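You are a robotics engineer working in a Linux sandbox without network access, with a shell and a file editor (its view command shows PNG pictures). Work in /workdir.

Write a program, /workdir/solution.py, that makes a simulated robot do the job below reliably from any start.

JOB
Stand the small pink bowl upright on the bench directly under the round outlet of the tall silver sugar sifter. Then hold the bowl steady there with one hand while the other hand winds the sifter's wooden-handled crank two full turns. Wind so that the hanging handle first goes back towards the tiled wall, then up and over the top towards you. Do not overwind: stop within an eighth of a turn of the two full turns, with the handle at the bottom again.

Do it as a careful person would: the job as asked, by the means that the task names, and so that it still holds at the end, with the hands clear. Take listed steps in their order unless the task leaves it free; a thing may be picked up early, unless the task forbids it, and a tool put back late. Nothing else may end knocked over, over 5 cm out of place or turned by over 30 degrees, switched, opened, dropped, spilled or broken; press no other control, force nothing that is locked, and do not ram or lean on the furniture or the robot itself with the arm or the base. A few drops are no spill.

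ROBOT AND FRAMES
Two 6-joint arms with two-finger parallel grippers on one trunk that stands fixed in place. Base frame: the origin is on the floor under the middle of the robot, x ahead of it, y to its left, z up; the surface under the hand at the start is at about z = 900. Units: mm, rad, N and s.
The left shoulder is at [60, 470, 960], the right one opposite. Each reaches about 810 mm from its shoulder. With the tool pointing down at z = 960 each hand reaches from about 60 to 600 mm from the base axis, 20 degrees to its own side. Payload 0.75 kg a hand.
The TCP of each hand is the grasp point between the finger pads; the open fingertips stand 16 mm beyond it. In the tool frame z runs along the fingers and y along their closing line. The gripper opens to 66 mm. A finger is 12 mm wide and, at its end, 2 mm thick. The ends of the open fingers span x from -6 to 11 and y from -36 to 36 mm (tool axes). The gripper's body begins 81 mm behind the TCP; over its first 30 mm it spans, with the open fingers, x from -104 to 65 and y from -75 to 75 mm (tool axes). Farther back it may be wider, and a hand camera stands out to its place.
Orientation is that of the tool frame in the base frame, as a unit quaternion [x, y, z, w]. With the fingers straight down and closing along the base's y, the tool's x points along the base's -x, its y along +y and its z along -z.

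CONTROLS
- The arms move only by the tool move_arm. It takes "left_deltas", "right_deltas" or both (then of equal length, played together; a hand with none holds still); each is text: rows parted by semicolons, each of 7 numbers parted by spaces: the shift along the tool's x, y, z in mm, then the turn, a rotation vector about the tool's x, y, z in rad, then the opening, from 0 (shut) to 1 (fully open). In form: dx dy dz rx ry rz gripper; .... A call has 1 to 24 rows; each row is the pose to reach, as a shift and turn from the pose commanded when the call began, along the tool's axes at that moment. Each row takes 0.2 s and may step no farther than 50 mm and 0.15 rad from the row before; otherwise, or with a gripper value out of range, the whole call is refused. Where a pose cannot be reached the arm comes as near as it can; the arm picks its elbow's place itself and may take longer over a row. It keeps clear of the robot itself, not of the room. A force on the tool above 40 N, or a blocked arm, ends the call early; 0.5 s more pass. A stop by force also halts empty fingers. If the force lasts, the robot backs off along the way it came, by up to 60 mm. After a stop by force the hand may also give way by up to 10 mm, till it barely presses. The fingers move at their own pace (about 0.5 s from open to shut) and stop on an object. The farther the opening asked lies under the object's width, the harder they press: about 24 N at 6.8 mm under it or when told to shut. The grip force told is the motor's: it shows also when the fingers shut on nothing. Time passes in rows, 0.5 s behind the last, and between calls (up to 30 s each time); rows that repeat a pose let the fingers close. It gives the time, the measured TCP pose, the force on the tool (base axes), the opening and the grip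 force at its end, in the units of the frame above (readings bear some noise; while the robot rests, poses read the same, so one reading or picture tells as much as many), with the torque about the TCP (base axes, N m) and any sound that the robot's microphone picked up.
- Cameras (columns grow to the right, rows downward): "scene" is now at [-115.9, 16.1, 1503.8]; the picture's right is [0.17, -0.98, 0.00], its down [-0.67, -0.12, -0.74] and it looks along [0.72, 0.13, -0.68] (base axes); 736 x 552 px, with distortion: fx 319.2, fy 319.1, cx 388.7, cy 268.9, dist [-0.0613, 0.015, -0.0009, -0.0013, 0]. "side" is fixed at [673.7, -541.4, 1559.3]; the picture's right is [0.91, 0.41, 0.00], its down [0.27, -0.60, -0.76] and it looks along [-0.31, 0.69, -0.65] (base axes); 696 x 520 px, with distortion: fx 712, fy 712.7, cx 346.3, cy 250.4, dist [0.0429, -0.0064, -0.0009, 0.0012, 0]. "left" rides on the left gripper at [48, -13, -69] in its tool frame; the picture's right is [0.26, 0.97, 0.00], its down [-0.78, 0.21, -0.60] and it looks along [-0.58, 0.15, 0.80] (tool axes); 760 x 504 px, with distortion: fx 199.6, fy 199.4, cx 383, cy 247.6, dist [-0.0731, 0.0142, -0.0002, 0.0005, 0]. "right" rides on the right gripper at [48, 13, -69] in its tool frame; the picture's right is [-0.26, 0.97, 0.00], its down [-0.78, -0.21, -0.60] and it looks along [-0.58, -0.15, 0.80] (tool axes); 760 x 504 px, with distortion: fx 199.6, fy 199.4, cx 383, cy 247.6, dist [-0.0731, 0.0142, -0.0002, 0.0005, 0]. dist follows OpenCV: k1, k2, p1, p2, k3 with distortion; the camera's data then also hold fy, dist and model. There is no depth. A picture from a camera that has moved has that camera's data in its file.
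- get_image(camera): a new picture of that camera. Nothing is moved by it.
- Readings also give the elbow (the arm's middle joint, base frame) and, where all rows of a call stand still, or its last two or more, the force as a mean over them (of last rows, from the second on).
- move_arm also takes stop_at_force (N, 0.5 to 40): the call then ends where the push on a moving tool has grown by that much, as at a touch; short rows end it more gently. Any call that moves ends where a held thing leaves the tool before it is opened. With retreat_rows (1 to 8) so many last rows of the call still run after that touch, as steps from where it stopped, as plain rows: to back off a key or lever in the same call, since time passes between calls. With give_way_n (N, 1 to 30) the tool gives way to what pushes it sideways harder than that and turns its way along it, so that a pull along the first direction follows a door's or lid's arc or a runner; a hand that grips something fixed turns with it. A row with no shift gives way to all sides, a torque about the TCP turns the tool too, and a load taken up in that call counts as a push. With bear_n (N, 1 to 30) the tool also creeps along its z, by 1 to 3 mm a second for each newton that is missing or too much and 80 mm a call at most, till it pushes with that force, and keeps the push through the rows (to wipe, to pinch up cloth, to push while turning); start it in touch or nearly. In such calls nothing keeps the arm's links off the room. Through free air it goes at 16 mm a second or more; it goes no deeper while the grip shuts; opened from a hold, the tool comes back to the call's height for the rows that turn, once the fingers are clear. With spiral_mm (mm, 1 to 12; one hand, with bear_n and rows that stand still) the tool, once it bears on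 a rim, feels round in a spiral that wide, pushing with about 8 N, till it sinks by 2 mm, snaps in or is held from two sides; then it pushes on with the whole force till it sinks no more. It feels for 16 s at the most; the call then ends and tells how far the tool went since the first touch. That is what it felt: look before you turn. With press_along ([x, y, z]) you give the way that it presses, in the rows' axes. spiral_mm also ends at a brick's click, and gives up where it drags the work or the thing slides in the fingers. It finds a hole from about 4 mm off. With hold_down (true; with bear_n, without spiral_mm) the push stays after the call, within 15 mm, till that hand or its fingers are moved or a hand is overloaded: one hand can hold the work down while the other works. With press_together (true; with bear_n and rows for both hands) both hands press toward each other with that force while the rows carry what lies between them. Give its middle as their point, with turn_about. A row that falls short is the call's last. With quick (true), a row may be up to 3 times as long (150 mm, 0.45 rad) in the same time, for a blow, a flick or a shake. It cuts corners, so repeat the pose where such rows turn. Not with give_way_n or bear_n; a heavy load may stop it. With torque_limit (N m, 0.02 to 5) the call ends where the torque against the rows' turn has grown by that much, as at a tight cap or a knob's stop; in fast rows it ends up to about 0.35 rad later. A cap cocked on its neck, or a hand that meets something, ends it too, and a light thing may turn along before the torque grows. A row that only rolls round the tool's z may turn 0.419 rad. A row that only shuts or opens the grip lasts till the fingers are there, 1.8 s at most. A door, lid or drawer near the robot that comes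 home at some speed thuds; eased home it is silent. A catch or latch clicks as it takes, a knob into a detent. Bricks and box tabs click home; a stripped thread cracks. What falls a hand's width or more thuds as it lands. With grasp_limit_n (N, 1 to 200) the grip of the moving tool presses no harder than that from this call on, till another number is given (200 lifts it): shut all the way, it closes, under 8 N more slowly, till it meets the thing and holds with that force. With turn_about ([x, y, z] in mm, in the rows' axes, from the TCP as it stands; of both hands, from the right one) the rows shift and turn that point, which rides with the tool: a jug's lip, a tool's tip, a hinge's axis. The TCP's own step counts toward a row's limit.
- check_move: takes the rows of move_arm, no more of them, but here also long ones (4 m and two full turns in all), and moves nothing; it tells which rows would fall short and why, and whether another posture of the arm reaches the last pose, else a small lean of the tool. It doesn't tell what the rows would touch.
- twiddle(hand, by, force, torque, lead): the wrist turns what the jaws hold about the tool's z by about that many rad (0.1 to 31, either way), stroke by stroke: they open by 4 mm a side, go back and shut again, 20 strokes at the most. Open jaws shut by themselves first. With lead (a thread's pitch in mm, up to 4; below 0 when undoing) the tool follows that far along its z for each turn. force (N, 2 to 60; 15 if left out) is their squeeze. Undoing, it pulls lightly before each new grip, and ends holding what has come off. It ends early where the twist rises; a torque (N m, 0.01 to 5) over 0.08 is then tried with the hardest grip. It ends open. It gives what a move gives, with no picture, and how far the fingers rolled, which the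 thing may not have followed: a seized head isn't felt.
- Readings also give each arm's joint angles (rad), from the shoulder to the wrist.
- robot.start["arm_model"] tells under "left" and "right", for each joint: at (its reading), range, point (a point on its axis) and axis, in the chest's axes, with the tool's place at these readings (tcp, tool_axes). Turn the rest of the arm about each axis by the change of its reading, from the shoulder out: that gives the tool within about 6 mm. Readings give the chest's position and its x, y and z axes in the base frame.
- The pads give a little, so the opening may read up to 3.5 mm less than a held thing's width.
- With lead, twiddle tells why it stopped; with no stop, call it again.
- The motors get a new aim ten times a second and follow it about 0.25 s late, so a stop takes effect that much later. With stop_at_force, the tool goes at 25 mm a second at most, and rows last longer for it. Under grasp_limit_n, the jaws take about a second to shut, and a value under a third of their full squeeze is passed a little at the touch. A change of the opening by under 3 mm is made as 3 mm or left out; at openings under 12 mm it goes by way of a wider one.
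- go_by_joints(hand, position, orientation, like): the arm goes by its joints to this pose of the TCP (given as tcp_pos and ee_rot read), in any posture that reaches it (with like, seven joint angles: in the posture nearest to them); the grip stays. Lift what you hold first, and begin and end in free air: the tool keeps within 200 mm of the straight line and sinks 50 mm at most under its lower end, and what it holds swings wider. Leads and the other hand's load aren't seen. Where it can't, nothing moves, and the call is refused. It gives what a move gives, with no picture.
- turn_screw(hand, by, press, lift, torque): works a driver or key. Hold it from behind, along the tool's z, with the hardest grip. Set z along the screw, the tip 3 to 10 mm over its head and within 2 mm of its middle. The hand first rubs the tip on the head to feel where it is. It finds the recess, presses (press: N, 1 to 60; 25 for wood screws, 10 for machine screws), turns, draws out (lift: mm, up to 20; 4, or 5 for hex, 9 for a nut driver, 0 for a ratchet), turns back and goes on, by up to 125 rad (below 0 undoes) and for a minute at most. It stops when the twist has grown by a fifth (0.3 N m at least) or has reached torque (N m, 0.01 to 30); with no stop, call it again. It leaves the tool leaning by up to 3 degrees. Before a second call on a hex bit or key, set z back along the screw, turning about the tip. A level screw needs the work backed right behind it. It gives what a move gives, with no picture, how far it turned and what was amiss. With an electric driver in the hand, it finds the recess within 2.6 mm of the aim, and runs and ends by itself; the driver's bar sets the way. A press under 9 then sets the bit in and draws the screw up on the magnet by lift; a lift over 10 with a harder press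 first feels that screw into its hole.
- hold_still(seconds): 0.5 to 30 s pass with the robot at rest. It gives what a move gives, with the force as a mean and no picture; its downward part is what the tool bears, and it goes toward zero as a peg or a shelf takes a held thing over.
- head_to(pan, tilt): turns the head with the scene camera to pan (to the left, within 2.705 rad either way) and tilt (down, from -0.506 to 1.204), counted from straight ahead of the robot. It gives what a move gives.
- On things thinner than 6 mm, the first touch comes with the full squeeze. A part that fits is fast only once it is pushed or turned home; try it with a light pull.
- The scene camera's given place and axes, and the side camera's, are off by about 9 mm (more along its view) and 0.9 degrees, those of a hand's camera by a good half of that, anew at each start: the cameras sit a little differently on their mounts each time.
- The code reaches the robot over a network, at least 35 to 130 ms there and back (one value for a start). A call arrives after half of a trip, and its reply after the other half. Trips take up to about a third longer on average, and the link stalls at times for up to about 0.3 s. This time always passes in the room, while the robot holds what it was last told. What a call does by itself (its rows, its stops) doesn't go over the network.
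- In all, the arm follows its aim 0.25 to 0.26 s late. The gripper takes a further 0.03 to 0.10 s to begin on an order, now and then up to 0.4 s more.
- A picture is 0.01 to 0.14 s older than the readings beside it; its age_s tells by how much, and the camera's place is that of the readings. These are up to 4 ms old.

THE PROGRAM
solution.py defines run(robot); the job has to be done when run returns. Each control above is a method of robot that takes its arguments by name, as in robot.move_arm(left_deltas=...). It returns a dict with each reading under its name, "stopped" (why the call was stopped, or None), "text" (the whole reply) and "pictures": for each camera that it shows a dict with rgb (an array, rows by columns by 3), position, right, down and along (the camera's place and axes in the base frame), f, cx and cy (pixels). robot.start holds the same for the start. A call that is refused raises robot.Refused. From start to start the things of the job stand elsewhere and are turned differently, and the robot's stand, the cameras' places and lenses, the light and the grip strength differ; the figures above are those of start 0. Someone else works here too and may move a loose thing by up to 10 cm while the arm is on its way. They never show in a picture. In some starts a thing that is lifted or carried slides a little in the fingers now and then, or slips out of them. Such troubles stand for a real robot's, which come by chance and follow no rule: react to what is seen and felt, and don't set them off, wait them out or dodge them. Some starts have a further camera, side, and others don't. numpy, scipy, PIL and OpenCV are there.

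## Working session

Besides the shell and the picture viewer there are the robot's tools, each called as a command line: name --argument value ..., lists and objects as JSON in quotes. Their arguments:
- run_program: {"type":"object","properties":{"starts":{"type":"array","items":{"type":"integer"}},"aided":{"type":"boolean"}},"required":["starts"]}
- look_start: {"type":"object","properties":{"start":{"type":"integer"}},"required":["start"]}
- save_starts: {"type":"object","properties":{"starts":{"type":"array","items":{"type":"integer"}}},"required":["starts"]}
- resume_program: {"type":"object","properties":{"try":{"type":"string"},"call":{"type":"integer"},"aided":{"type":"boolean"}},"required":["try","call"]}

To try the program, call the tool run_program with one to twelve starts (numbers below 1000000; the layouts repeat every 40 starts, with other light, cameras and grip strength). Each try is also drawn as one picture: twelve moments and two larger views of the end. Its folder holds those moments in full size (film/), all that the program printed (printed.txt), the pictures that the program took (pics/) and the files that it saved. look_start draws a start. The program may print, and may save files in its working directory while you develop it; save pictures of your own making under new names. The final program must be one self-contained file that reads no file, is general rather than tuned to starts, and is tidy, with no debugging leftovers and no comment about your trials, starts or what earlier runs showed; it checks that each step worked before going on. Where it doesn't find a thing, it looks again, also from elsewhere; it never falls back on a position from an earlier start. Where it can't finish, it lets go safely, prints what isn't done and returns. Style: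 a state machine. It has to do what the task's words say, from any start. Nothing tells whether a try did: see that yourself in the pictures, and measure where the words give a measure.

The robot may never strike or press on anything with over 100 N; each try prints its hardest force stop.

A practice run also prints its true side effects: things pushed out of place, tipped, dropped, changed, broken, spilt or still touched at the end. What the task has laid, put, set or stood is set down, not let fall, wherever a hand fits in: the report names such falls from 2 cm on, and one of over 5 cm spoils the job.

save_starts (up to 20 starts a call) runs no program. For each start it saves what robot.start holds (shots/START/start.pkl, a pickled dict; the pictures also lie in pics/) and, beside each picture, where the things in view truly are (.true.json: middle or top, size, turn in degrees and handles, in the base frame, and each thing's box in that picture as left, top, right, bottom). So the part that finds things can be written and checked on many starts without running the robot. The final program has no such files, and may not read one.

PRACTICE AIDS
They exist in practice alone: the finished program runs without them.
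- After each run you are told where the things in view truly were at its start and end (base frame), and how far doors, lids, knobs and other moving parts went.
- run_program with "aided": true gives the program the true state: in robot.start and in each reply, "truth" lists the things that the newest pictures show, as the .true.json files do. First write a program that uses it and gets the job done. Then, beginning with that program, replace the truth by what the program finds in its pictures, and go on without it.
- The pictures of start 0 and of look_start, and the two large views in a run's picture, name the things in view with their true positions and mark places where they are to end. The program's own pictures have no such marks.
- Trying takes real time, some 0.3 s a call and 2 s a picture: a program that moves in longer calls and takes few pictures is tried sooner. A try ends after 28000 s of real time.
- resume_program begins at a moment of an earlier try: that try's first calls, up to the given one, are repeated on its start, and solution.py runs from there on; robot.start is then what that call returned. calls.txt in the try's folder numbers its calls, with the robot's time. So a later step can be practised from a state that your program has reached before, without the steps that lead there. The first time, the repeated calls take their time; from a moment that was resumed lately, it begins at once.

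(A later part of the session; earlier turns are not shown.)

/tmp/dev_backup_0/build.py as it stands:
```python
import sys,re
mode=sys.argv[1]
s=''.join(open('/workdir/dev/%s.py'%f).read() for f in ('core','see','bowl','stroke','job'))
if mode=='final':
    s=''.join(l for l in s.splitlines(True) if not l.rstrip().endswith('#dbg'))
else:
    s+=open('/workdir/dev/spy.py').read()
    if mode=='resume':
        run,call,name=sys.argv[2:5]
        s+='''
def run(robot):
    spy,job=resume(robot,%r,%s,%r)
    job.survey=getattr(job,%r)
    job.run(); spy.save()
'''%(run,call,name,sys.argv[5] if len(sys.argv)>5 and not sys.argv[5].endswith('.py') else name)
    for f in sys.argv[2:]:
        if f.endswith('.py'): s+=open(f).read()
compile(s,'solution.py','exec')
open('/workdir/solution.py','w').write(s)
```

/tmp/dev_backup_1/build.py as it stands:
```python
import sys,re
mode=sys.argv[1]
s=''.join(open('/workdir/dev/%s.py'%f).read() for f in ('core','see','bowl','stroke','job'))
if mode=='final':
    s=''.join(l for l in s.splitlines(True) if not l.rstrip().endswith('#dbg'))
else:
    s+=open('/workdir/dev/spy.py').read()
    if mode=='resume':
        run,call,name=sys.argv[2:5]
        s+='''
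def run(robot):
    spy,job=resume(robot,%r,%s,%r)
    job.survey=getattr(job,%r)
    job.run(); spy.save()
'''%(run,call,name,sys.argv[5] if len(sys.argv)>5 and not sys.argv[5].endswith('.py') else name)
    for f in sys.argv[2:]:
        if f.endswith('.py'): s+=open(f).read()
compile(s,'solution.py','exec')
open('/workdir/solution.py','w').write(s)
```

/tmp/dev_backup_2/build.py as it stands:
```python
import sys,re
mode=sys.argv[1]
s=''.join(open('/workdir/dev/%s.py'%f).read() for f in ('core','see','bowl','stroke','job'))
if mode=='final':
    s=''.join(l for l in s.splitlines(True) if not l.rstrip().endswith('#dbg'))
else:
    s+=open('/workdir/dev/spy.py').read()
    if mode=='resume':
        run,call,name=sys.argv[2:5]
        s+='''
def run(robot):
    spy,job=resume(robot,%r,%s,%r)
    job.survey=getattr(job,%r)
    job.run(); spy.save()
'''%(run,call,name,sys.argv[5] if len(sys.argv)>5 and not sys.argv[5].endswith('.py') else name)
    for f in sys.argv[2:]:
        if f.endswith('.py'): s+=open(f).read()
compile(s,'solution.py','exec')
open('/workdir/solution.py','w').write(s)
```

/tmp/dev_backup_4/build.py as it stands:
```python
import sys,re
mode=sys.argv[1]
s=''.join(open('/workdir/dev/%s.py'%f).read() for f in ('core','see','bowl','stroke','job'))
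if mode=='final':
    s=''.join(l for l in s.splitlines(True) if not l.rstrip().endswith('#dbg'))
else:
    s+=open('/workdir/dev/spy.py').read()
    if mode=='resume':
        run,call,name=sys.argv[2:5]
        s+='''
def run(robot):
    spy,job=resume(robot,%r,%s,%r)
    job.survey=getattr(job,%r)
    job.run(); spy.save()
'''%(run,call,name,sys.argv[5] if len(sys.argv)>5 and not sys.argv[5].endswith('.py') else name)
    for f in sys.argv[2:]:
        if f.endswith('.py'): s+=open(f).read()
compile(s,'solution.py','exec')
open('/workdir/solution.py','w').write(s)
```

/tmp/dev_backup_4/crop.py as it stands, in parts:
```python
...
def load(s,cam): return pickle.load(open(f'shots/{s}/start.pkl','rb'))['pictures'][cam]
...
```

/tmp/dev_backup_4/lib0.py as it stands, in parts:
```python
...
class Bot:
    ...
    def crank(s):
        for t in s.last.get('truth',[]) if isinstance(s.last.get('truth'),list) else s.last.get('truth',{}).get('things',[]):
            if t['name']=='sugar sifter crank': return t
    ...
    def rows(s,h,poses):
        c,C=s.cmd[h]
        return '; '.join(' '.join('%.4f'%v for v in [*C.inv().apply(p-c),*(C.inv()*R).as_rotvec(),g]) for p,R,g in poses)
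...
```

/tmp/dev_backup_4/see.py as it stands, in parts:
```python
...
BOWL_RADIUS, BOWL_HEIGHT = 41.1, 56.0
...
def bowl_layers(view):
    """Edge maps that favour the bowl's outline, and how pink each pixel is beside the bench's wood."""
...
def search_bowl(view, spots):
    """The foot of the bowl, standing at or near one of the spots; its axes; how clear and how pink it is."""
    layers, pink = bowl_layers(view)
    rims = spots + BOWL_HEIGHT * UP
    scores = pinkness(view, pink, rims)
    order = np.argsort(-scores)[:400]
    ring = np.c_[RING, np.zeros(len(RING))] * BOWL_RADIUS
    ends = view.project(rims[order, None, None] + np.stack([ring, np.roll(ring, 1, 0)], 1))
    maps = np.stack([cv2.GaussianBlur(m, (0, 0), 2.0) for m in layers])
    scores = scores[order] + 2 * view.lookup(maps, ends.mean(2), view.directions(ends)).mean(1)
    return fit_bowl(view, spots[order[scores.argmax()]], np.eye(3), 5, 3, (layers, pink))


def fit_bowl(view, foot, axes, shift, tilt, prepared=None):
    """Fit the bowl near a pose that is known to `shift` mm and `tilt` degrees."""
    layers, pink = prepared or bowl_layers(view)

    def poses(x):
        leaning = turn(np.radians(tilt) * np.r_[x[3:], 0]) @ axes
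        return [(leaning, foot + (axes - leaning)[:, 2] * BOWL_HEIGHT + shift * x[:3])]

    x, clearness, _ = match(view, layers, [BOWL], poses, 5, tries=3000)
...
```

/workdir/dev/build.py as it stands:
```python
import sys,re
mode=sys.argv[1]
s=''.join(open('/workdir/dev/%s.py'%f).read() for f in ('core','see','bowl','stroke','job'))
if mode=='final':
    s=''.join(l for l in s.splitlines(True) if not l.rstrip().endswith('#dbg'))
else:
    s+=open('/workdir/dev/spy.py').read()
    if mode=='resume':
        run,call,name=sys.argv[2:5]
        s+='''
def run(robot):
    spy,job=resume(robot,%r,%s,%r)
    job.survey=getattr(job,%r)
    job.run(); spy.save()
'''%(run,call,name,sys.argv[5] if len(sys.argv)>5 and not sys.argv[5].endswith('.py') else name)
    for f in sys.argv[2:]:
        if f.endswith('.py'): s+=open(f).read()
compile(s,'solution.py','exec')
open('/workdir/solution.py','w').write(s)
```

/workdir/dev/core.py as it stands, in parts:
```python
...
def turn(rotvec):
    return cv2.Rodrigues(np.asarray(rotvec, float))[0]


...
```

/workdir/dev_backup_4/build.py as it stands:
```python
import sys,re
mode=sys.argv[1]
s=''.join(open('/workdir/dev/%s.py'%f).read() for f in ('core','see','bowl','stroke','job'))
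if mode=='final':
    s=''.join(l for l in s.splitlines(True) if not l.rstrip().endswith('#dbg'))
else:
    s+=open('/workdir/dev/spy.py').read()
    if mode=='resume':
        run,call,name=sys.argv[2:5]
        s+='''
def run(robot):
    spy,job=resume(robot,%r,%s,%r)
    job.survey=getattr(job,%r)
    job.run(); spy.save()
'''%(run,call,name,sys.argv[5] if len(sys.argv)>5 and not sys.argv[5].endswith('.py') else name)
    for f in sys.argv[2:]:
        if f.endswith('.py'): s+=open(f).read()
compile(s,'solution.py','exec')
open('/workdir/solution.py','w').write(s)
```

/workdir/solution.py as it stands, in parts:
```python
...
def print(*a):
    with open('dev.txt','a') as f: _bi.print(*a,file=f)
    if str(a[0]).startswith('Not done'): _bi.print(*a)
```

```bash
cd /workdir && python - <<'E'
s=open('dev/core.py').read()
if not s.startswith('"""'):
    s='''"""Stand the pink bowl under the sugar sifter, hold it there and wind the crank two turns.

The head's camera finds the sifter and the bowl roughly, by fitting models of them to the edges in
its picture. The hands' cameras refine that, correct the arms' readings and follow the crank.
The left hand pinches the bowl's rim, carries it under the outlet and keeps hold of it. The right
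hand takes the handle from its end and leads it round, taking it anew at the top of each turn.
Lengths are in mm and in the base frame; angles of the crank are in degrees, those of joints in rad.
"""

'''+s
    open('dev/core.py','w').write(s)
E
python dev/build.py final && wc solution.py && grep -n "dbg\|print\|truth\|note_" solution.py; awk 'length>120' solution.py; python -m pyflakes solution.py 2>&1 | head; python - <<'E'
import re,ast
s=open('/workdir/solution.py').read(); t=ast.parse(s)
names=[n.name for n in ast.walk(t) if isinstance(n,(ast.FunctionDef,ast.ClassDef))]+[x.id for n in ast.walk(t) if isinstance(n,ast.Assign) for tt in n.targets for x in ast.walk(tt) if isinstance(x,ast.Name) and x.id.isupper()]+[x.attr for n in ast.walk(t) if isinstance(n,ast.Assign) for tt in n.targets for x in ast.walk(tt) if isinstance(x,ast.Attribute)]
print([n for n in set(names) if len(re.findall(r'\b%s\b'%n,s))<2])
E
```

```text
 1233  7123 58579 solution.py
837:            print("Not done: %s. The crank has gone %.0f of %.0f degrees." % (self.problem, self.angle, self.TURNS))
python3.13: No module named pyflakes
[]
```

```bash
cd /workdir && python - <<'E'
def sub(f,a,b):
    s=open('dev/'+f).read(); assert s.count(a)==1,(f,a,s.count(a)); open('dev/'+f,'w').write(s.replace(a,b))
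sub('see.py','''    return fit_bowl(view, spots[order[scores.argmax()]], np.eye(3), 5, 3, (layers, pink))


def fit_bowl(view, foot, axes, shift, tilt, prepared=None):
    """Fit the bowl near a pose that is known to `shift` mm and `tilt` degrees."""
    layers, pink = prepared or bowl_layers(view)

    def poses(x):
        leaning = turn(np.radians(tilt) * np.r_[x[3:], 0]) @ axes
        return [(leaning, foot + (axes - leaning)[:, 2] * BOWL_HEIGHT + shift * x[:3])]
''','''    rim = rims[order[scores.argmax()]]

    def poses(x):
        leaning = turn(np.radians(3) * np.r_[x[3:], 0])
        return [(leaning, rim - leaning[:, 2] * BOWL_HEIGHT + 5 * x[:3])]
''')
E
python dev/build.py final && cp solution.py /workdir/dev/final_v1.txt && python -c "import solution"
```

```text
(no output)
```

run_program --starts '[80,81,82,83,84,85,86,87,88,89,90,91]'

```text
start 80: the program ran to its end; ended at 246 s after 200 calls; force stops 0; side effects: none; picture: runs/037_start80/film.png
truly, at the start (base frame, mm): small bowl middle [428.0, -53.0, 928.0], turned 69.0 degrees; sugar sifter stand top [590.0, 20.0, 900.0], turned -180.0 degrees; sugar sifter crank middle [590.0, -65.0, 1033.0], turned to 0.0 degrees (shut 0.0, open 360.0); egg wash bowl middle [390.0, -200.0, 920.0], turned 180.0 degrees; plum pastry middle [369.0, 210.0, 915.0]; chilled pie in its tin middle [512.0, -200.0, 915.0], turned 180.0 degrees; poppy seed mill crank middle [590.0, 345.0, 1033.0], turned to 0.0 degrees (shut 0.0, open 360.0)
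truly, at the end (base frame, mm): small bowl middle [589.0, 25.0, 928.0], turned 87.0 degrees; sugar sifter stand top [590.0, 20.0, 900.0], turned -180.0 degrees; sugar sifter crank middle [592.0, -65.0, 1033.0], turned to 721.9 degrees (shut 0.0, open 360.0); glazing brush middle [685.0, -210.0, 906.0], turned -90.0 degrees; dough ball middle [710.0, -380.0, 919.0]; chilled pie in its tin middle [512.0, -200.0, 915.0], turned 180.0 degrees; plum pastry middle [369.0, 210.0, 915.0]; poppy seed mill crank middle [590.0, 345.0, 1033.0], turned to 0.0 degrees (shut 0.0, open 360.0); dough ball middle [710.0, -500.0, 920.0]; baking tray middle [740.0, -500.0, 908.0], turned -90.0 degrees; rolling pin middle [530.0, -500.0, 928.0], turned -90.0 degrees; egg wash bowl middle [390.0, -200.0, 920.0], turned 180.0 degrees; small steel bowl middle [590.0, 430.0, 930.0], turned 180.0 degrees; dough ball middle [710.0, -620.0, 919.0]; nozzle drawer middle [381.0, -400.0, 697.0], slid to 0.0 (shut 0.0, open 370.0)
truly, parts that move: sugar sifter crank turns from 0 (shut) to 360 (open) degrees: 0 at the start, 0 to 721.9 on the way, 721.9 at the end; poppy seed mill crank turns from 0 (shut) to 360 (open) degrees: 0 at the start, 0 to 0 on the way, 0 at the end; nozzle drawer slides from 0 (shut) to 370 (open) mm: 0 at the start, 0 to 0 on the way, 0 at the end

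start 81: the program ran to its end; ended at 240 s after 197 calls; force stops 0; side effects: none; picture: runs/037_start81/film.png
truly, at the start (base frame, mm): small bowl middle [436.0, 62.0, 928.0], turned -128.0 degrees; sugar sifter stand top [590.0, 20.0, 900.0], turned -180.0 degrees; sugar sifter crank middle [590.0, -65.0, 1033.0], turned to 0.0 degrees (shut 0.0, open 360.0); egg wash bowl middle [390.0, -200.0, 920.0], turned 180.0 degrees; plum pastry middle [369.0, 210.0, 915.0]; chilled pie in its tin middle [512.0, -200.0, 915.0], turned 180.0 degrees; poppy seed mill crank middle [590.0, 345.0, 1033.0], turned to 0.0 degrees (shut 0.0, open 360.0)
truly, at the end (base frame, mm): small bowl middle [588.0, 24.0, 928.0], turned -93.0 degrees; sugar sifter stand top [590.0, 20.0, 900.0], turned -180.0 degrees; sugar sifter crank middle [592.0, -65.0, 1033.0], turned to 721.7 degrees (shut 0.0, open 360.0); glazing brush middle [685.0, -210.0, 906.0], turned -90.0 degrees; dough ball middle [710.0, -380.0, 919.0]; chilled pie in its tin middle [512.0, -200.0, 915.0], turned 180.0 degrees; plum pastry middle [369.0, 210.0, 915.0]; dough ball middle [710.0, -500.0, 920.0]; poppy seed mill crank middle [590.0, 345.0, 1033.0], turned to 0.0 degrees (shut 0.0, open 360.0); baking tray middle [740.0, -500.0, 908.0], turned -90.0 degrees; rolling pin middle [530.0, -500.0, 928.0], turned -90.0 degrees; egg wash bowl middle [390.0, -200.0, 920.0], turned 180.0 degrees; small steel bowl middle [590.0, 430.0, 930.0], turned 180.0 degrees; dough ball middle [710.0, -620.0, 919.0]; nozzle drawer middle [381.0, -400.0, 697.0], slid to 0.0 (shut 0.0, open 370.0)
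truly, parts that move: sugar sifter crank turns from 0 (shut) to 360 (open) degrees: 0 at the start, -0.5 to 721.7 on the way, 721.7 at the end; poppy seed mill crank turns from 0 (shut) to 360 (open) degrees: 0 at the start, 0 to 0 on the way, 0 at the end; nozzle drawer slides from 0 (shut) to 370 (open) mm: 0 at the start, 0 to 0 on the way, 0 at the end

start 82: the program ran to its end; ended at 244 s after 201 calls; force stops 0; side effects: none; picture: runs/037_start82/film.png
truly, at the start (base frame, mm): small bowl middle [320.0, 41.0, 928.0], turned -49.0 degrees; sugar sifter stand top [590.0, 120.0, 900.0], turned 180.0 degrees; sugar sifter crank middle [590.0, 35.0, 1033.0], turned to 0.0 degrees (shut 0.0, open 360.0); egg wash bowl middle [390.0, -100.0, 920.0], turned 180.0 degrees; plum pastry middle [369.0, 310.0, 915.0]; chilled pie in its tin middle [512.0, -100.0, 915.0], turned 180.0 degrees; poppy seed mill crank middle [590.0, 445.0, 1033.0], turned to 0.0 degrees (shut 0.0, open 360.0); rolling pin middle [530.0, -400.0, 928.0], turned -90.0 degrees
truly, at the end (base frame, mm): small bowl middle [587.0, 117.0, 928.0], turned -15.0 degrees; sugar sifter stand top [590.0, 120.0, 900.0], turned 180.0 degrees; sugar sifter crank middle [592.0, 35.0, 1033.0], turned to 721.7 degrees (shut 0.0, open 360.0); glazing brush middle [685.0, -110.0, 906.0], turned -90.0 degrees; dough ball middle [710.0, -280.0, 919.0]; plum pastry middle [369.0, 310.0, 915.0]; chilled pie in its tin middle [512.0, -100.0, 915.0], turned 180.0 degrees; dough ball middle [710.0, -400.0, 920.0]; baking tray middle [740.0, -400.0, 908.0], turned -90.0 degrees; poppy seed mill crank middle [590.0, 445.0, 1033.0], turned to 0.0 degrees (shut 0.0, open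 360.0); rolling pin middle [530.0, -400.0, 928.0], turned -90.0 degrees; egg wash bowl middle [390.0, -100.0, 920.0], turned 180.0 degrees; dough ball middle [710.0, -520.0, 919.0]; small steel bowl middle [590.0, 530.0, 930.0], turned 180.0 degrees
truly, parts that move: sugar sifter crank turns from 0 (shut) to 360 (open) degrees: 0 at the start, 0 to 721.7 on the way, 721.7 at the end; poppy seed mill crank turns from 0 (shut) to 360 (open) degrees: 0 at the start, 0 to 0 on the way, 0 at the end; nozzle drawer slides from 0 (shut) to 370 (open) mm: 0 at the start, 0 to 0 on the way, 0 at the end

start 83: the program ran to its end; ended at 564 s after 442 calls; force stops 0; side effects: none; picture: runs/037_start83/film.png
truly, at the start (base frame, mm): small bowl middle [605.0, 58.0, 928.0], turned 4.0 degrees; sugar sifter stand top [690.0, 70.0, 900.0], turned 180.0 degrees; sugar sifter crank middle [690.0, -15.0, 1033.0], turned to 0.0 degrees (shut 0.0, open 360.0); plum pastry middle [469.0, 260.0, 915.0]; egg wash bowl middle [490.0, -150.0, 920.0], turned 180.0 degrees; chilled pie in its tin middle [612.0, -150.0, 915.0], turned 180.0 degrees; poppy seed mill crank middle [690.0, 395.0, 1033.0], turned to 0.0 degrees (shut 0.0, open 360.0)
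truly, at the end (base frame, mm): small bowl middle [690.0, 68.0, 928.0], turned 6.0 degrees; sugar sifter stand top [690.0, 70.0, 900.0], turned 180.0 degrees; sugar sifter crank middle [687.0, -15.0, 1033.0], turned to 717.7 degrees (shut 0.0, open 360.0); dough ball middle [810.0, -330.0, 919.0]; glazing brush middle [785.0, -160.0, 906.0], turned -90.0 degrees; plum pastry middle [469.0, 260.0, 915.0]; chilled pie in its tin middle [612.0, -150.0, 915.0], turned 180.0 degrees; dough ball middle [810.0, -450.0, 920.0]; baking tray middle [840.0, -450.0, 908.0], turned -90.0 degrees; rolling pin middle [630.0, -450.0, 928.0], turned -90.0 degrees; poppy seed mill crank middle [690.0, 395.0, 1033.0], turned to 0.0 degrees (shut 0.0, open 360.0); egg wash bowl middle [490.0, -150.0, 920.0], turned 180.0 degrees; dough ball middle [810.0, -570.0, 919.0]; small steel bowl middle [690.0, 480.0, 930.0], turned 180.0 degrees; nozzle drawer middle [481.0, -350.0, 697.0], slid to 0.0 (shut 0.0, open 370.0)
truly, parts that move: sugar sifter crank turns from 0 (shut) to 360 (open) degrees: 0 at the start, -3.1 to 717.7 on the way, 717.7 at the end; poppy seed mill crank turns from 0 (shut) to 360 (open) degrees: 0 at the start, 0 to 0 on the way, 0 at the end; nozzle drawer slides from 0 (shut) to 370 (open) mm: 0 at the start, 0 to 0 on the way, 0 at the end

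start 84: the program ran to its end; ended at 256 s after 205 calls; force stops 0; side effects: none; picture: runs/037_start84/film.png
truly, at the start (base frame, mm): small bowl middle [412.0, 85.0, 928.0], turned -26.0 degrees; sugar sifter stand top [590.0, 120.0, 900.0], turned -180.0 degrees; sugar sifter crank middle [590.0, 35.0, 1033.0], turned to 0.0 degrees (shut 0.0, open 360.0); egg wash bowl middle [390.0, -100.0, 920.0], turned 180.0 degrees; plum pastry middle [369.0, 310.0, 915.0]; chilled pie in its tin middle [512.0, -100.0, 915.0], turned 180.0 degrees
truly, at the end (base frame, mm): small bowl middle [599.0, 113.0, 928.0], turned 7.0 degrees; sugar sifter stand top [590.0, 120.0, 900.0], turned -180.0 degrees; sugar sifter crank middle [595.0, 35.0, 1033.0], turned to 723.9 degrees (shut 0.0, open 360.0); glazing brush middle [685.0, -110.0, 906.0], turned -90.0 degrees; dough ball middle [710.0, -280.0, 919.0]; chilled pie in its tin middle [512.0, -100.0, 915.0], turned 180.0 degrees; plum pastry middle [369.0, 310.0, 915.0]; dough ball middle [710.0, -400.0, 920.0]; baking tray middle [740.0, -400.0, 908.0], turned -90.0 degrees; poppy seed mill crank middle [590.0, 445.0, 1033.0], turned to 0.0 degrees (shut 0.0, open 360.0); rolling pin middle [530.0, -400.0, 928.0], turned -90.0 degrees; egg wash bowl middle [390.0, -100.0, 920.0], turned 180.0 degrees; dough ball middle [710.0, -520.0, 919.0]; small steel bowl middle [590.0, 530.0, 930.0], turned 180.0 degrees; nozzle drawer middle [381.0, -300.0, 697.0], slid to 0.0 (shut 0.0, open 370.0)
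truly, parts that move: sugar sifter crank turns from 0 (shut) to 360 (open) degrees: 0 at the start, 0 to 723.9 on the way, 723.9 at the end; poppy seed mill crank turns from 0 (shut) to 360 (open) degrees: 0 at the start, 0 to 0 on the way, 0 at the end; nozzle drawer slides from 0 (shut) to 370 (open) mm: 0 at the start, 0 to 0 on the way, 0 at the end

start 85: the program ran to its end; ended at 272 s after 215 calls; force stops 0; side effects: none; picture: runs/037_start85/film.png
truly, at the start (base frame, mm): small bowl middle [491.0, 74.0, 928.0], turned -132.0 degrees; sugar sifter stand top [590.0, 20.0, 900.0], turned -180.0 degrees; sugar sifter crank middle [590.0, -65.0, 1033.0], turned to 0.0 degrees (shut 0.0, open 360.0); egg wash bowl middle [390.0, -200.0, 920.0], turned 180.0 degrees; plum pastry middle [369.0, 210.0, 915.0]; chilled pie in its tin middle [512.0, -200.0, 915.0], turned 180.0 degrees; poppy seed mill crank middle [590.0, 345.0, 1033.0], turned to 0.0 degrees (shut 0.0, open 360.0); rolling pin middle [530.0, -500.0, 928.0], turned -90.0 degrees; glazing brush middle [685.0, -210.0, 906.0], turned -90.0 degrees
truly, at the end (base frame, mm): small bowl middle [592.0, 22.0, 928.0], turned -115.0 degrees; sugar sifter stand top [590.0, 20.0, 900.0], turned -180.0 degrees; sugar sifter crank middle [596.0, -65.0, 1034.0], turned to 725.5 degrees (shut 0.0, open 360.0); glazing brush middle [685.0, -210.0, 906.0], turned -90.0 degrees; dough ball middle [710.0, -380.0, 919.0]; chilled pie in its tin middle [512.0, -200.0, 915.0], turned 180.0 degrees; plum pastry middle [369.0, 210.0, 915.0]; dough ball middle [710.0, -500.0, 920.0]; poppy seed mill crank middle [590.0, 345.0, 1033.0], turned to 0.0 degrees (shut 0.0, open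 360.0); baking tray middle [740.0, -500.0, 908.0], turned -90.0 degrees; rolling pin middle [530.0, -500.0, 928.0], turned -90.0 degrees; egg wash bowl middle [390.0, -200.0, 920.0], turned 180.0 degrees; small steel bowl middle [590.0, 430.0, 930.0], turned 180.0 degrees; dough ball middle [710.0, -620.0, 919.0]; nozzle drawer middle [381.0, -400.0, 697.0], slid to 0.0 (shut 0.0, open 370.0)
truly, parts that move: sugar sifter crank turns from 0 (shut) to 360 (open) degrees: 0 at the start, -2.3 to 725.5 on the way, 725.5 at the end; poppy seed mill crank turns from 0 (shut) to 360 (open) degrees: 0 at the start, 0 to 0 on the way, 0 at the end; nozzle drawer slides from 0 (shut) to 370 (open) mm: 0 at the start, 0 to 0 on the way, 0 at the end

start 86: the program ran to its end; ended at 304 s after 229 calls; force stops 0; side effects: none; picture: runs/037_start86/film.png
truly, at the start (base frame, mm): small bowl middle [329.0, -61.0, 928.0], turned 45.0 degrees; sugar sifter stand top [590.0, 20.0, 900.0], turned 180.0 degrees; sugar sifter crank middle [590.0, -65.0, 1033.0], turned to 0.0 degrees (shut 0.0, open 360.0); egg wash bowl middle [390.0, -200.0, 920.0], turned 180.0 degrees; plum pastry middle [369.0, 210.0, 915.0]; chilled pie in its tin middle [512.0, -200.0, 915.0], turned 180.0 degrees; poppy seed mill crank middle [590.0, 345.0, 1033.0], turned to 0.0 degrees (shut 0.0, open 360.0); rolling pin middle [530.0, -500.0, 928.0], turned -90.0 degrees; glazing brush middle [685.0, -210.0, 906.0], turned -90.0 degrees
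truly, at the end (base frame, mm): small bowl middle [592.0, 15.0, 928.0], turned 70.0 degrees; sugar sifter stand top [590.0, 20.0, 900.0], turned 180.0 degrees; sugar sifter crank middle [596.0, -65.0, 1034.0], turned to 725.0 degrees (shut 0.0, open 360.0); glazing brush middle [685.0, -210.0, 906.0], turned -90.0 degrees; dough ball middle [710.0, -380.0, 919.0]; chilled pie in its tin middle [512.0, -200.0, 915.0], turned 180.0 degrees; plum pastry middle [369.0, 210.0, 915.0]; dough ball middle [710.0, -500.0, 920.0]; poppy seed mill crank middle [590.0, 345.0, 1033.0], turned to 0.0 degrees (shut 0.0, open 360.0); baking tray middle [740.0, -500.0, 908.0], turned -90.0 degrees; rolling pin middle [530.0, -500.0, 928.0], turned -90.0 degrees; egg wash bowl middle [390.0, -200.0, 920.0], turned 180.0 degrees; small steel bowl middle [590.0, 430.0, 930.0], turned 180.0 degrees; dough ball middle [710.0, -620.0, 919.0]; nozzle drawer middle [381.0, -400.0, 697.0], slid to 0.0 (shut 0.0, open 370.0)
truly, parts that move: sugar sifter crank turns from 0 (shut) to 360 (open) degrees: 0 at the start, 0 to 725 on the way, 725 at the end; poppy seed mill crank turns from 0 (shut) to 360 (open) degrees: 0 at the start, 0 to 0 on the way, 0 at the end; nozzle drawer slides from 0 (shut) to 370 (open) mm: 0 at the start, 0 to 0 on the way, 0 at the end

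start 87: the program ran to its end; ended at 254 s after 195 calls; force stops 0; side effects: none; picture: runs/037_start87/film.png
truly, at the start (base frame, mm): small bowl middle [337.0, -56.0, 928.0], turned -20.0 degrees; sugar sifter stand top [590.0, 20.0, 900.0], turned -180.0 degrees; sugar sifter crank middle [590.0, -65.0, 1033.0], turned to 0.0 degrees (shut 0.0, open 360.0); plum pastry middle [369.0, 210.0, 915.0]; egg wash bowl middle [390.0, -200.0, 920.0], turned 180.0 degrees; chilled pie in its tin middle [512.0, -200.0, 915.0], turned 180.0 degrees; poppy seed mill crank middle [590.0, 345.0, 1033.0], turned to 0.0 degrees (shut 0.0, open 360.0)
truly, at the end (base frame, mm): small bowl middle [594.0, 22.0, 928.0], turned -1.0 degrees; sugar sifter stand top [590.0, 20.0, 900.0], turned -180.0 degrees; sugar sifter crank middle [591.0, -65.0, 1033.0], turned to 721.3 degrees (shut 0.0, open 360.0); glazing brush middle [685.0, -210.0, 906.0], turned -90.0 degrees; dough ball middle [710.0, -380.0, 919.0]; chilled pie in its tin middle [512.0, -200.0, 915.0], turned 180.0 degrees; plum pastry middle [369.0, 210.0, 915.0]; poppy seed mill crank middle [590.0, 345.0, 1033.0], turned to 0.0 degrees (shut 0.0, open 360.0); dough ball middle [710.0, -500.0, 920.0]; baking tray middle [740.0, -500.0, 908.0], turned -90.0 degrees; rolling pin middle [530.0, -500.0, 928.0], turned -90.0 degrees; egg wash bowl middle [390.0, -200.0, 920.0], turned 180.0 degrees; small steel bowl middle [590.0, 430.0, 930.0], turned 180.0 degrees; dough ball middle [710.0, -620.0, 919.0]; nozzle drawer middle [381.0, -400.0, 697.0], slid to 0.0 (shut 0.0, open 370.0)
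truly, parts that move: sugar sifter crank turns from 0 (shut) to 360 (open) degrees: 0 at the start, 0 to 721.3 on the way, 721.3 at the end; poppy seed mill crank turns from 0 (shut) to 360 (open) degrees: 0 at the start, 0 to 0 on the way, 0 at the end; nozzle drawer slides from 0 (shut) to 370 (open) mm: 0 at the start, 0 to 0 on the way, 0 at the end

start 88: the program ran to its end; ended at 390 s after 295 calls; force stops 0; side effects: none; picture: runs/037_start88/film.png
truly, at the start (base frame, mm): small bowl middle [380.0, 189.0, 928.0], turned 65.0 degrees; sugar sifter stand top [640.0, 120.0, 900.0], turned 180.0 degrees; sugar sifter crank middle [640.0, 35.0, 1033.0], turned to 0.0 degrees (shut 0.0, open 360.0); egg wash bowl middle [440.0, -100.0, 920.0], turned 180.0 degrees; plum pastry middle [419.0, 310.0, 915.0]; chilled pie in its tin middle [562.0, -100.0, 915.0], turned 180.0 degrees; poppy seed mill crank middle [640.0, 445.0, 1033.0], turned to 0.0 degrees (shut 0.0, open 360.0)
truly, at the end (base frame, mm): small bowl middle [640.0, 113.0, 928.0], turned 79.0 degrees; sugar sifter stand top [640.0, 120.0, 900.0], turned 180.0 degrees; sugar sifter crank middle [639.0, 35.0, 1033.0], turned to 719.2 degrees (shut 0.0, open 360.0); glazing brush middle [735.0, -110.0, 906.0], turned -90.0 degrees; dough ball middle [760.0, -280.0, 919.0]; plum pastry middle [419.0, 310.0, 915.0]; chilled pie in its tin middle [562.0, -100.0, 915.0], turned 180.0 degrees; dough ball middle [760.0, -400.0, 920.0]; baking tray middle [790.0, -400.0, 908.0], turned -90.0 degrees; poppy seed mill crank middle [640.0, 445.0, 1033.0], turned to 0.0 degrees (shut 0.0, open 360.0); rolling pin middle [580.0, -400.0, 928.0], turned -90.0 degrees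; egg wash bowl middle [440.0, -100.0, 920.0], turned 180.0 degrees; dough ball middle [760.0, -520.0, 919.0]; small steel bowl middle [640.0, 530.0, 930.0], turned 180.0 degrees
truly, parts that move: sugar sifter crank turns from 0 (shut) to 360 (open) degrees: 0 at the start, 0 to 719.2 on the way, 719.2 at the end; poppy seed mill crank turns from 0 (shut) to 360 (open) degrees: 0 at the start, 0 to 0 on the way, 0 at the end; nozzle drawer slides from 0 (shut) to 370 (open) mm: 0 at the start, 0 to 0 on the way, 0 at the end

start 89: the program ran to its end; ended at 254 s after 203 calls; force stops 0; side effects: none; picture: runs/037_start89/film.png
truly, at the start (base frame, mm): small bowl middle [312.0, 144.0, 928.0], turned 83.0 degrees; sugar sifter stand top [590.0, 70.0, 900.0], turned 180.0 degrees; sugar sifter crank middle [590.0, -15.0, 1033.0], turned to 0.0 degrees (shut 0.0, open 360.0); egg wash bowl middle [390.0, -150.0, 920.0], turned 180.0 degrees; plum pastry middle [369.0, 260.0, 915.0]; chilled pie in its tin middle [512.0, -150.0, 915.0], turned 180.0 degrees; poppy seed mill crank middle [590.0, 395.0, 1033.0], turned to 0.0 degrees (shut 0.0, open 360.0)
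truly, at the end (base frame, mm): small bowl middle [591.0, 72.0, 928.0], turned 110.0 degrees; sugar sifter stand top [590.0, 70.0, 900.0], turned 180.0 degrees; sugar sifter crank middle [591.0, -15.0, 1033.0], turned to 720.8 degrees (shut 0.0, open 360.0); glazing brush middle [685.0, -160.0, 906.0], turned -90.0 degrees; dough ball middle [710.0, -330.0, 919.0]; chilled pie in its tin middle [512.0, -150.0, 915.0], turned 180.0 degrees; plum pastry middle [369.0, 260.0, 915.0]; dough ball middle [710.0, -450.0, 920.0]; poppy seed mill crank middle [590.0, 395.0, 1033.0], turned to 0.0 degrees (shut 0.0, open 360.0); baking tray middle [740.0, -450.0, 908.0], turned -90.0 degrees; rolling pin middle [530.0, -450.0, 928.0], turned -90.0 degrees; egg wash bowl middle [390.0, -150.0, 920.0], turned 180.0 degrees; dough ball middle [710.0, -570.0, 919.0]; small steel bowl middle [590.0, 480.0, 930.0], turned 180.0 degrees; nozzle drawer middle [381.0, -350.0, 697.0], slid to 0.0 (shut 0.0, open 370.0)
truly, parts that move: sugar sifter crank turns from 0 (shut) to 360 (open) degrees: 0 at the start, -0.6 to 720.8 on the way, 720.8 at the end; poppy seed mill crank turns from 0 (shut) to 360 (open) degrees: 0 at the start, 0 to 0 on the way, 0 at the end; nozzle drawer slides from 0 (shut) to 370 (open) mm: 0 at the start, 0 to 0 on the way, 0 at the end

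start 90: the program ran to its end; ended at 266 s after 200 calls; force stops 0; side effects: none; picture: runs/037_start90/film.png
truly, at the start (base frame, mm): small bowl middle [391.0, -53.0, 928.0], turned 74.0 degrees; sugar sifter stand top [640.0, 20.0, 900.0], turned 180.0 degrees; sugar sifter crank middle [640.0, -65.0, 1033.0], turned to 0.0 degrees (shut 0.0, open 360.0); egg wash bowl middle [440.0, -200.0, 920.0], turned 180.0 degrees; plum pastry middle [419.0, 210.0, 915.0]; chilled pie in its tin middle [562.0, -200.0, 915.0], turned 180.0 degrees
truly, at the end (base frame, mm): small bowl middle [641.0, 19.0, 928.0], turned 107.0 degrees; sugar sifter stand top [640.0, 20.0, 900.0], turned 180.0 degrees; sugar sifter crank middle [639.0, -65.0, 1033.0], turned to 719.3 degrees (shut 0.0, open 360.0); glazing brush middle [735.0, -210.0, 906.0], turned -90.0 degrees; dough ball middle [760.0, -380.0, 919.0]; chilled pie in its tin middle [562.0, -200.0, 915.0], turned 180.0 degrees; plum pastry middle [419.0, 210.0, 915.0]; dough ball middle [760.0, -500.0, 920.0]; poppy seed mill crank middle [640.0, 345.0, 1033.0], turned to 0.0 degrees (shut 0.0, open 360.0); baking tray middle [790.0, -500.0, 908.0], turned -90.0 degrees; rolling pin middle [580.0, -500.0, 928.0], turned -90.0 degrees; egg wash bowl middle [440.0, -200.0, 920.0], turned 180.0 degrees; dough ball middle [760.0, -620.0, 919.0]; small steel bowl middle [640.0, 430.0, 930.0], turned 180.0 degrees; nozzle drawer middle [431.0, -400.0, 697.0], slid to 0.0 (shut 0.0, open 370.0)
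truly, parts that move: sugar sifter crank turns from 0 (shut) to 360 (open) degrees: 0 at the start, 0 to 719.3 on the way, 719.3 at the end; poppy seed mill crank turns from 0 (shut) to 360 (open) degrees: 0 at the start, 0 to 0 on the way, 0 at the end; nozzle drawer slides from 0 (shut) to 370 (open) mm: 0 at the start, 0 to 0 on the way, 0 at the end

start 91: the program ran to its end; ended at 283 s after 215 calls; force stops 0; side effects: none; picture: runs/037_start91/film.png
truly, at the start (base frame, mm): small bowl middle [404.0, 3.0, 928.0], turned 76.0 degrees; sugar sifter stand top [640.0, 70.0, 900.0], turned -180.0 degrees; sugar sifter crank middle [640.0, -15.0, 1033.0], turned to 0.0 degrees (shut 0.0, open 360.0); egg wash bowl middle [440.0, -150.0, 920.0], turned 180.0 degrees; plum pastry middle [419.0, 260.0, 915.0]; chilled pie in its tin middle [562.0, -150.0, 915.0], turned 180.0 degrees
truly, at the end (base frame, mm): small bowl middle [637.0, 66.0, 928.0], turned 106.0 degrees; sugar sifter stand top [640.0, 70.0, 900.0], turned -180.0 degrees; sugar sifter crank middle [638.0, -15.0, 1033.0], turned to 718.6 degrees (shut 0.0, open 360.0); glazing brush middle [735.0, -160.0, 906.0], turned -90.0 degrees; dough ball middle [760.0, -330.0, 919.0]; plum pastry middle [419.0, 260.0, 915.0]; chilled pie in its tin middle [562.0, -150.0, 915.0], turned 180.0 degrees; dough ball middle [760.0, -450.0, 920.0]; baking tray middle [790.0, -450.0, 908.0], turned -90.0 degrees; poppy seed mill crank middle [640.0, 395.0, 1033.0], turned to 0.0 degrees (shut 0.0, open 360.0); rolling pin middle [580.0, -450.0, 928.0], turned -90.0 degrees; egg wash bowl middle [440.0, -150.0, 920.0], turned 180.0 degrees; dough ball middle [760.0, -570.0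, 919.0]; small steel bowl middle [640.0, 480.0, 930.0], turned 180.0 degrees
truly, parts that move: sugar sifter crank turns from 0 (shut) to 360 (open) degrees: 0 at the start, 0 to 718.7 on the way, 718.6 at the end; poppy seed mill crank turns from 0 (shut) to 360 (open) degrees: 0 at the start, 0 to 0 on the way, 0 at the end; nozzle drawer slides from 0 (shut) to 370 (open) mm: 0 at the start, 0 to 0 on the way, 0 at the end
```

View /workdir/runs/037_start84/film.png

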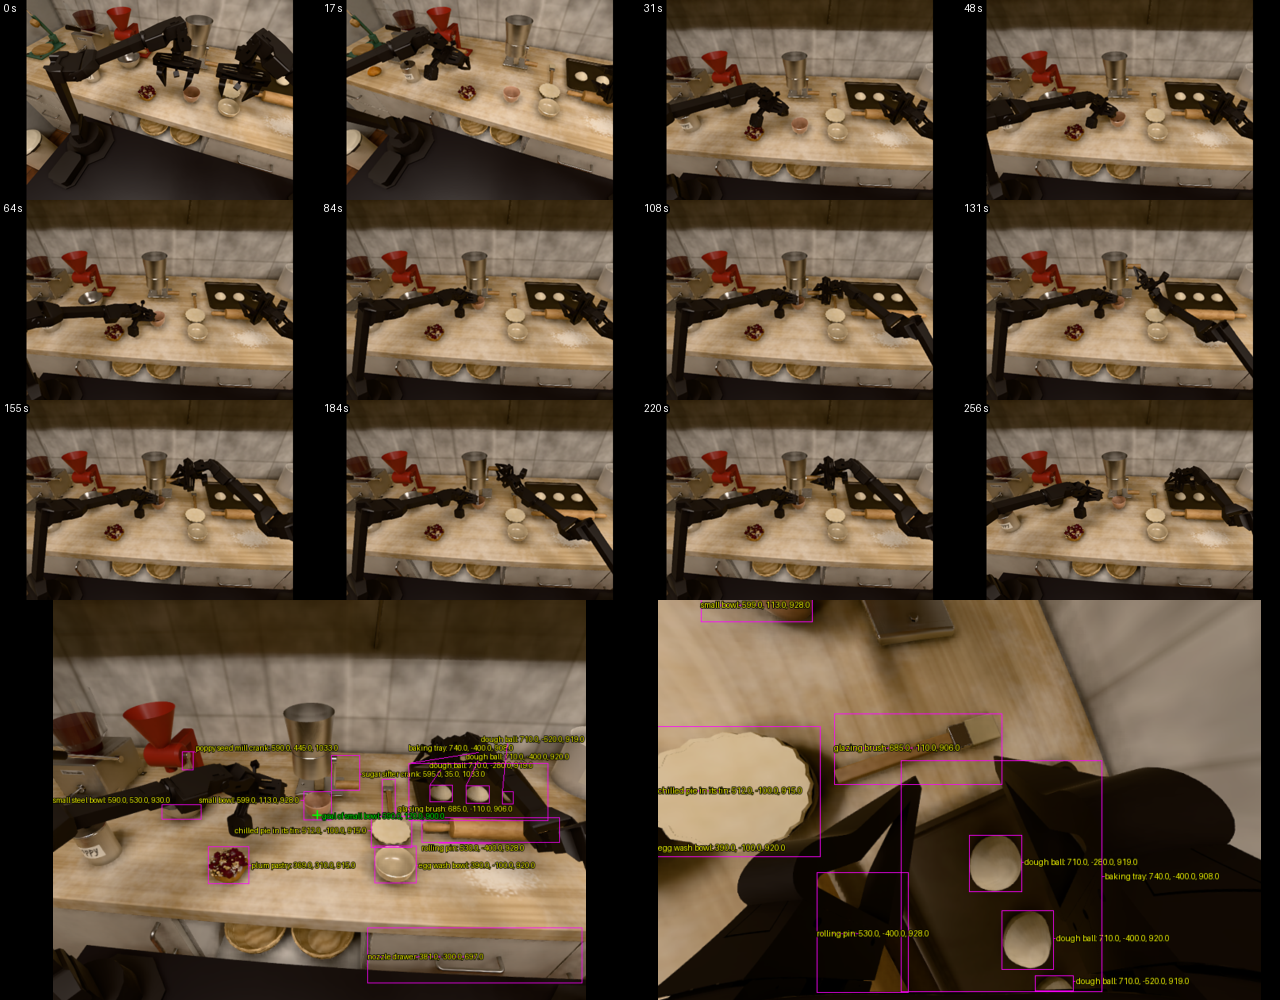

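```bash
cd /workdir; cat runs/037_start*/printed.txt | head; sed -n 40,75p runs/037_start84/calls.txt | cut -c1-160; tail -8 runs/037_start84/calls.txt | cut -c1-160; ls runs/037_start84/pics | grep -v json | tr '\n' ' '; cat dev/tile.py
```

```text
40 48.0 s move_arm
41 48.1 s get_image
42 50.2 s move_arm
43 51.0 s go_by_joints
44 52.4 s move_arm
45 53.1 s move_arm
46 53.2 s get_image
47 55.9 s move_arm
48 56.0 s get_image
49 58.8 s move_arm
50 58.8 s get_image
51 60.8 s move_arm
52 61.5 s move_arm
53 62.5 s move_arm
54 64.3 s move_arm
55 65.2 s move_arm
56 66.1 s move_arm
57 66.1 s get_image
58 69.2 s move_arm
59 69.3 s get_image
60 72.7 s move_arm
61 72.7 s get_image
62 74.9 s move_arm
63 75.0 s get_image
64 78.8 s move_arm
65 79.9 s move_arm
66 80.0 s get_image
67 83.9 s move_arm
68 84.0 s get_image
69 87.1 s move_arm
70 87.2 s get_image
71 89.9 s move_arm
72 91.0 s go_by_joints
73 92.0 s go_by_joints
74 93.0 s go_by_joints
75 94.1 s go_by_joints
198 247.1 s go_by_joints
199 247.2 s get_image
200 249.7 s go_by_joints
201 250.9 s move_arm
202 252.7 s move_arm
203 253.4 s go_by_joints
204 253.5 s get_image
205 256.3 s move_arm
000_left.png 000_right.png 000_scene.png 000_side.png 020_scene.png 023_scene.png 025_left.png 028_left.png 030_left.png 032_left.png 038_left.png 041_left.png 048_left.png 054_left.png 056_left.png 059_left.png 067_left.png 069_left.png 072_left.png 074_left.png 078_left.png 081_left.png 083_left.png 095_right.png 096_right.png 100_right.png 107_right.png 110_right.png 114_right.png 117_right.png 121_right.png 124_right.png 130_right.png 140_right.png 147_right.png 152_right.png 155_right.png 159_right.png 162_right.png 167_right.png 170_right.png 173_right.png 177_right.png 180_right.png 183_right.png 189_right.png 199_right.png 205_right.png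 209_right.png 213_right.png 216_right.png 220_right.png 224_right.png 230_right.png 235_left.png import sys, cv2, numpy as np, os
out=sys.argv[1]; n=int(sys.argv[2]); w=int(sys.argv[3]); ims=[]
for f in sys.argv[4:]:
    im=cv2.imread(f); h=int(w*0.72); s=min(w/im.shape[1],h/im.shape[0])
    im=cv2.resize(im,None,fx=s,fy=s,interpolation=cv2.INTER_AREA if s<1 else cv2.INTER_CUBIC); o=np.zeros((h,w,3),np.uint8); o[:im.shape[0],:im.shape[1]]=im[:h,:w]
    cv2.putText(o,f.replace('runs/','')[-44:],(5,16),0,0.5,(0,255,0),1); ims.append(o)
while len(ims)%n: ims.append(ims[0]*0)
cv2.imwrite(out,np.vstack([np.hstack(ims[i:i+n]) for i in range(0,len(ims),n)]))
```

```bash
cd /workdir && python dev/build.py dev && cat > dev/held.py <<'E'
import sys,glob,pickle,numpy as np
for d in sorted(glob.glob('/workdir/runs/%s*'%sys.argv[1])):
    log=pickle.load(open(d+'/log.pkl','rb')); st=pickle.load(open(d+'/states.pkl','rb'))
    a=[c for c,n in st if n=='face_crank']; b=[c for c,n in st if n=='let_go']
    if not a: continue
    T={}; rows=[]
    for i,(n,k,r) in enumerate(log):
        T.update({t['name']:t for t in r.get('truth',[]) or []})
        if 'small bowl' in T and 'sugar sifter stand' in T: rows.append((i,*(np.array(T['small bowl']['centre'])-T['sugar sifter stand']['top']-[0,0,28]),T['small bowl'].get('tilt',0)))
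    R={int(r[0]):np.array(r[1:]) for r in rows}
    print(d.split('/')[-1],'hold start',R[a[0]],'hold end',R[b[0]],'final',R[len(log)-1])
E
python dev/held.py 036; python dev/held.py 031
```

```text
036_start41 hold start [0. 2. 0. 0.] hold end [1. 1. 0. 1.] final [1. 1. 0. 0.]
036_start44 hold start [-1.  1.  0.  1.] hold end [-2.  0.  0.  1.] final [-1.  2.  0.  0.]
036_start45 hold start [-2.  1.  0.  2.] hold end [-2.  1.  0.  1.] final [-1.  1.  0.  0.]
036_start46 hold start [1. 2. 0. 0.] hold end [2. 1. 0. 1.] final [2. 0. 0. 0.]
036_start53 hold start [-1. -3.  0.  0.] hold end [-2. -4.  0.  1.] final [-4. -2.  0.  0.]
036_start54 hold start [-1.  2.  0.  0.] hold end [-2.  0.  0.  0.] final [-2.  0.  0.  0.]
036_start58 hold start [-1.  1.  0.  1.] hold end [0. 2. 0. 0.] final [0. 2. 0. 0.]
036_start61 hold start [1. 2. 0. 2.] hold end [1. 2. 1. 2.] final [2. 1. 0. 0.]
036_start66 hold start [-2.  0.  0.  0.] hold end [-1.  0.  0.  1.] final [ 0. -1.  0.  0.]
036_start74 hold start [2. 4. 1. 3.] hold end [-2.  2.  1.  3.] final [-1.  2.  0.  0.]
036_start76 hold start [0. 1. 0. 2.] hold end [-3.  0.  1.  4.] final [-3.  2.  0.  0.]
036_start79 hold start [1. 2. 0. 1.] hold end [2. 1. 0. 0.] final [2. 1. 0. 0.]
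031_start40 hold start [-1.  2.  0.  0.] hold end [-1.  1.  0.  1.] final [-1.  0.  0.  0.]
031_start42 hold start [ 1. -4.  0.  0.] hold end [ 3. -5.  0.  1.] final [ 4. -5.  0.  0.]
031_start48 hold start [-2. -2.  0.  0.] hold end [-4. -3.  0.  1.] final [-4. -1.  0.  0.]
031_start49 hold start [ 1. -1.  0.  0.] hold end [ 2. -1.  0.  0.] final [ 2. -1.  0.  0.]
031_start50 hold start [ 0. -3.  0.  0.] hold end [-1. -4.  0.  0.] final [-1. -4.  0.  0.]
031_start51 hold start [2. 0. 1. 4.] hold end [3. 0. 2. 5.] final [4. 2. 0. 0.]
031_start56 hold start [0. 1. 2. 6.] hold end [1. 0. 2. 5.] final [ 2. -2.  0.  0.]
031_start57 hold start [ 4. -1.  0.  0.] hold end [5. 0. 0. 0.] final [5. 1. 0. 0.]
031_start67 hold start [-2.  4.  0.  1.] hold end [-3.  2.  1.  3.] final [-3.  1.  0.  0.]
031_start72 hold start [-1.  5.  0.  0.] hold end [-2.  7.  0.  1.] final [-2.  8.  0.  0.]
```

run_program --starts '[84,88]' --aided true

```text
start 84: the program ran to its end; ended at 254 s after 204 calls; force stops 0; side effects: none; picture: runs/038_start84/film.png
truly, at the start (base frame, mm): small bowl middle [412.0, 85.0, 928.0], turned -26.0 degrees; sugar sifter stand top [590.0, 120.0, 900.0], turned -180.0 degrees; sugar sifter crank middle [590.0, 35.0, 1033.0], turned to 0.0 degrees (shut 0.0, open 360.0); egg wash bowl middle [390.0, -100.0, 920.0], turned 180.0 degrees; plum pastry middle [369.0, 310.0, 915.0]; chilled pie in its tin middle [512.0, -100.0, 915.0], turned 180.0 degrees
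truly, at the end (base frame, mm): small bowl middle [588.0, 120.0, 928.0], turned 5.0 degrees; sugar sifter stand top [590.0, 120.0, 900.0], turned -180.0 degrees; sugar sifter crank middle [594.0, 35.0, 1033.0], turned to 723.7 degrees (shut 0.0, open 360.0); glazing brush middle [685.0, -110.0, 906.0], turned -90.0 degrees; dough ball middle [710.0, -280.0, 919.0]; plum pastry middle [369.0, 310.0, 915.0]; chilled pie in its tin middle [512.0, -100.0, 915.0], turned 180.0 degrees; dough ball middle [710.0, -400.0, 920.0]; baking tray middle [740.0, -400.0, 908.0], turned -90.0 degrees; poppy seed mill crank middle [590.0, 445.0, 1033.0], turned to 0.0 degrees (shut 0.0, open 360.0); rolling pin middle [530.0, -400.0, 928.0], turned -90.0 degrees; egg wash bowl middle [390.0, -100.0, 920.0], turned 180.0 degrees; dough ball middle [710.0, -520.0, 919.0]; small steel bowl middle [590.0, 530.0, 930.0], turned 180.0 degrees
truly, parts that move: sugar sifter crank turns from 0 (shut) to 360 (open) degrees: 0 at the start, 0 to 723.7 on the way, 723.7 at the end; poppy seed mill crank turns from 0 (shut) to 360 (open) degrees: 0 at the start, 0 to 0 on the way, 0 at the end; nozzle drawer slides from 0 (shut) to 370 (open) mm: 0 at the start, 0 to 0 on the way, 0 at the end

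start 88: the program ran to its end; ended at 401 s after 299 calls; force stops 0; side effects: none; picture: runs/038_start88/film.png
truly, at the start (base frame, mm): small bowl middle [380.0, 189.0, 928.0], turned 65.0 degrees; sugar sifter stand top [640.0, 120.0, 900.0], turned 180.0 degrees; sugar sifter crank middle [640.0, 35.0, 1033.0], turned to 0.0 degrees (shut 0.0, open 360.0); egg wash bowl middle [440.0, -100.0, 920.0], turned 180.0 degrees; plum pastry middle [419.0, 310.0, 915.0]; chilled pie in its tin middle [562.0, -100.0, 915.0], turned 180.0 degrees; poppy seed mill crank middle [640.0, 445.0, 1033.0], turned to 0.0 degrees (shut 0.0, open 360.0)
truly, at the end (base frame, mm): small bowl middle [640.0, 121.0, 928.0], turned 98.0 degrees; sugar sifter stand top [640.0, 120.0, 900.0], turned 180.0 degrees; sugar sifter crank middle [635.0, 35.0, 1033.0], turned to 716.1 degrees (shut 0.0, open 360.0); glazing brush middle [735.0, -110.0, 906.0], turned -90.0 degrees; dough ball middle [760.0, -280.0, 919.0]; plum pastry middle [419.0, 310.0, 915.0]; chilled pie in its tin middle [562.0, -100.0, 915.0], turned 180.0 degrees; dough ball middle [760.0, -400.0, 920.0]; baking tray middle [790.0, -400.0, 908.0], turned -90.0 degrees; poppy seed mill crank middle [640.0, 445.0, 1033.0], turned to 0.0 degrees (shut 0.0, open 360.0); rolling pin middle [580.0, -400.0, 928.0], turned -90.0 degrees; egg wash bowl middle [440.0, -100.0, 920.0], turned 180.0 degrees; dough ball middle [760.0, -520.0, 919.0]; small steel bowl middle [640.0, 530.0, 930.0], turned 180.0 degrees
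truly, parts that move: sugar sifter crank turns from 0 (shut) to 360 (open) degrees: 0 at the start, 0 to 716.2 on the way, 716.1 at the end; poppy seed mill crank turns from 0 (shut) to 360 (open) degrees: 0 at the start, 0 to 0 on the way, 0 at the end; nozzle drawer slides from 0 (shut) to 370 (open) mm: 0 at the start, 0 to 0 on the way, 0 at the end
```

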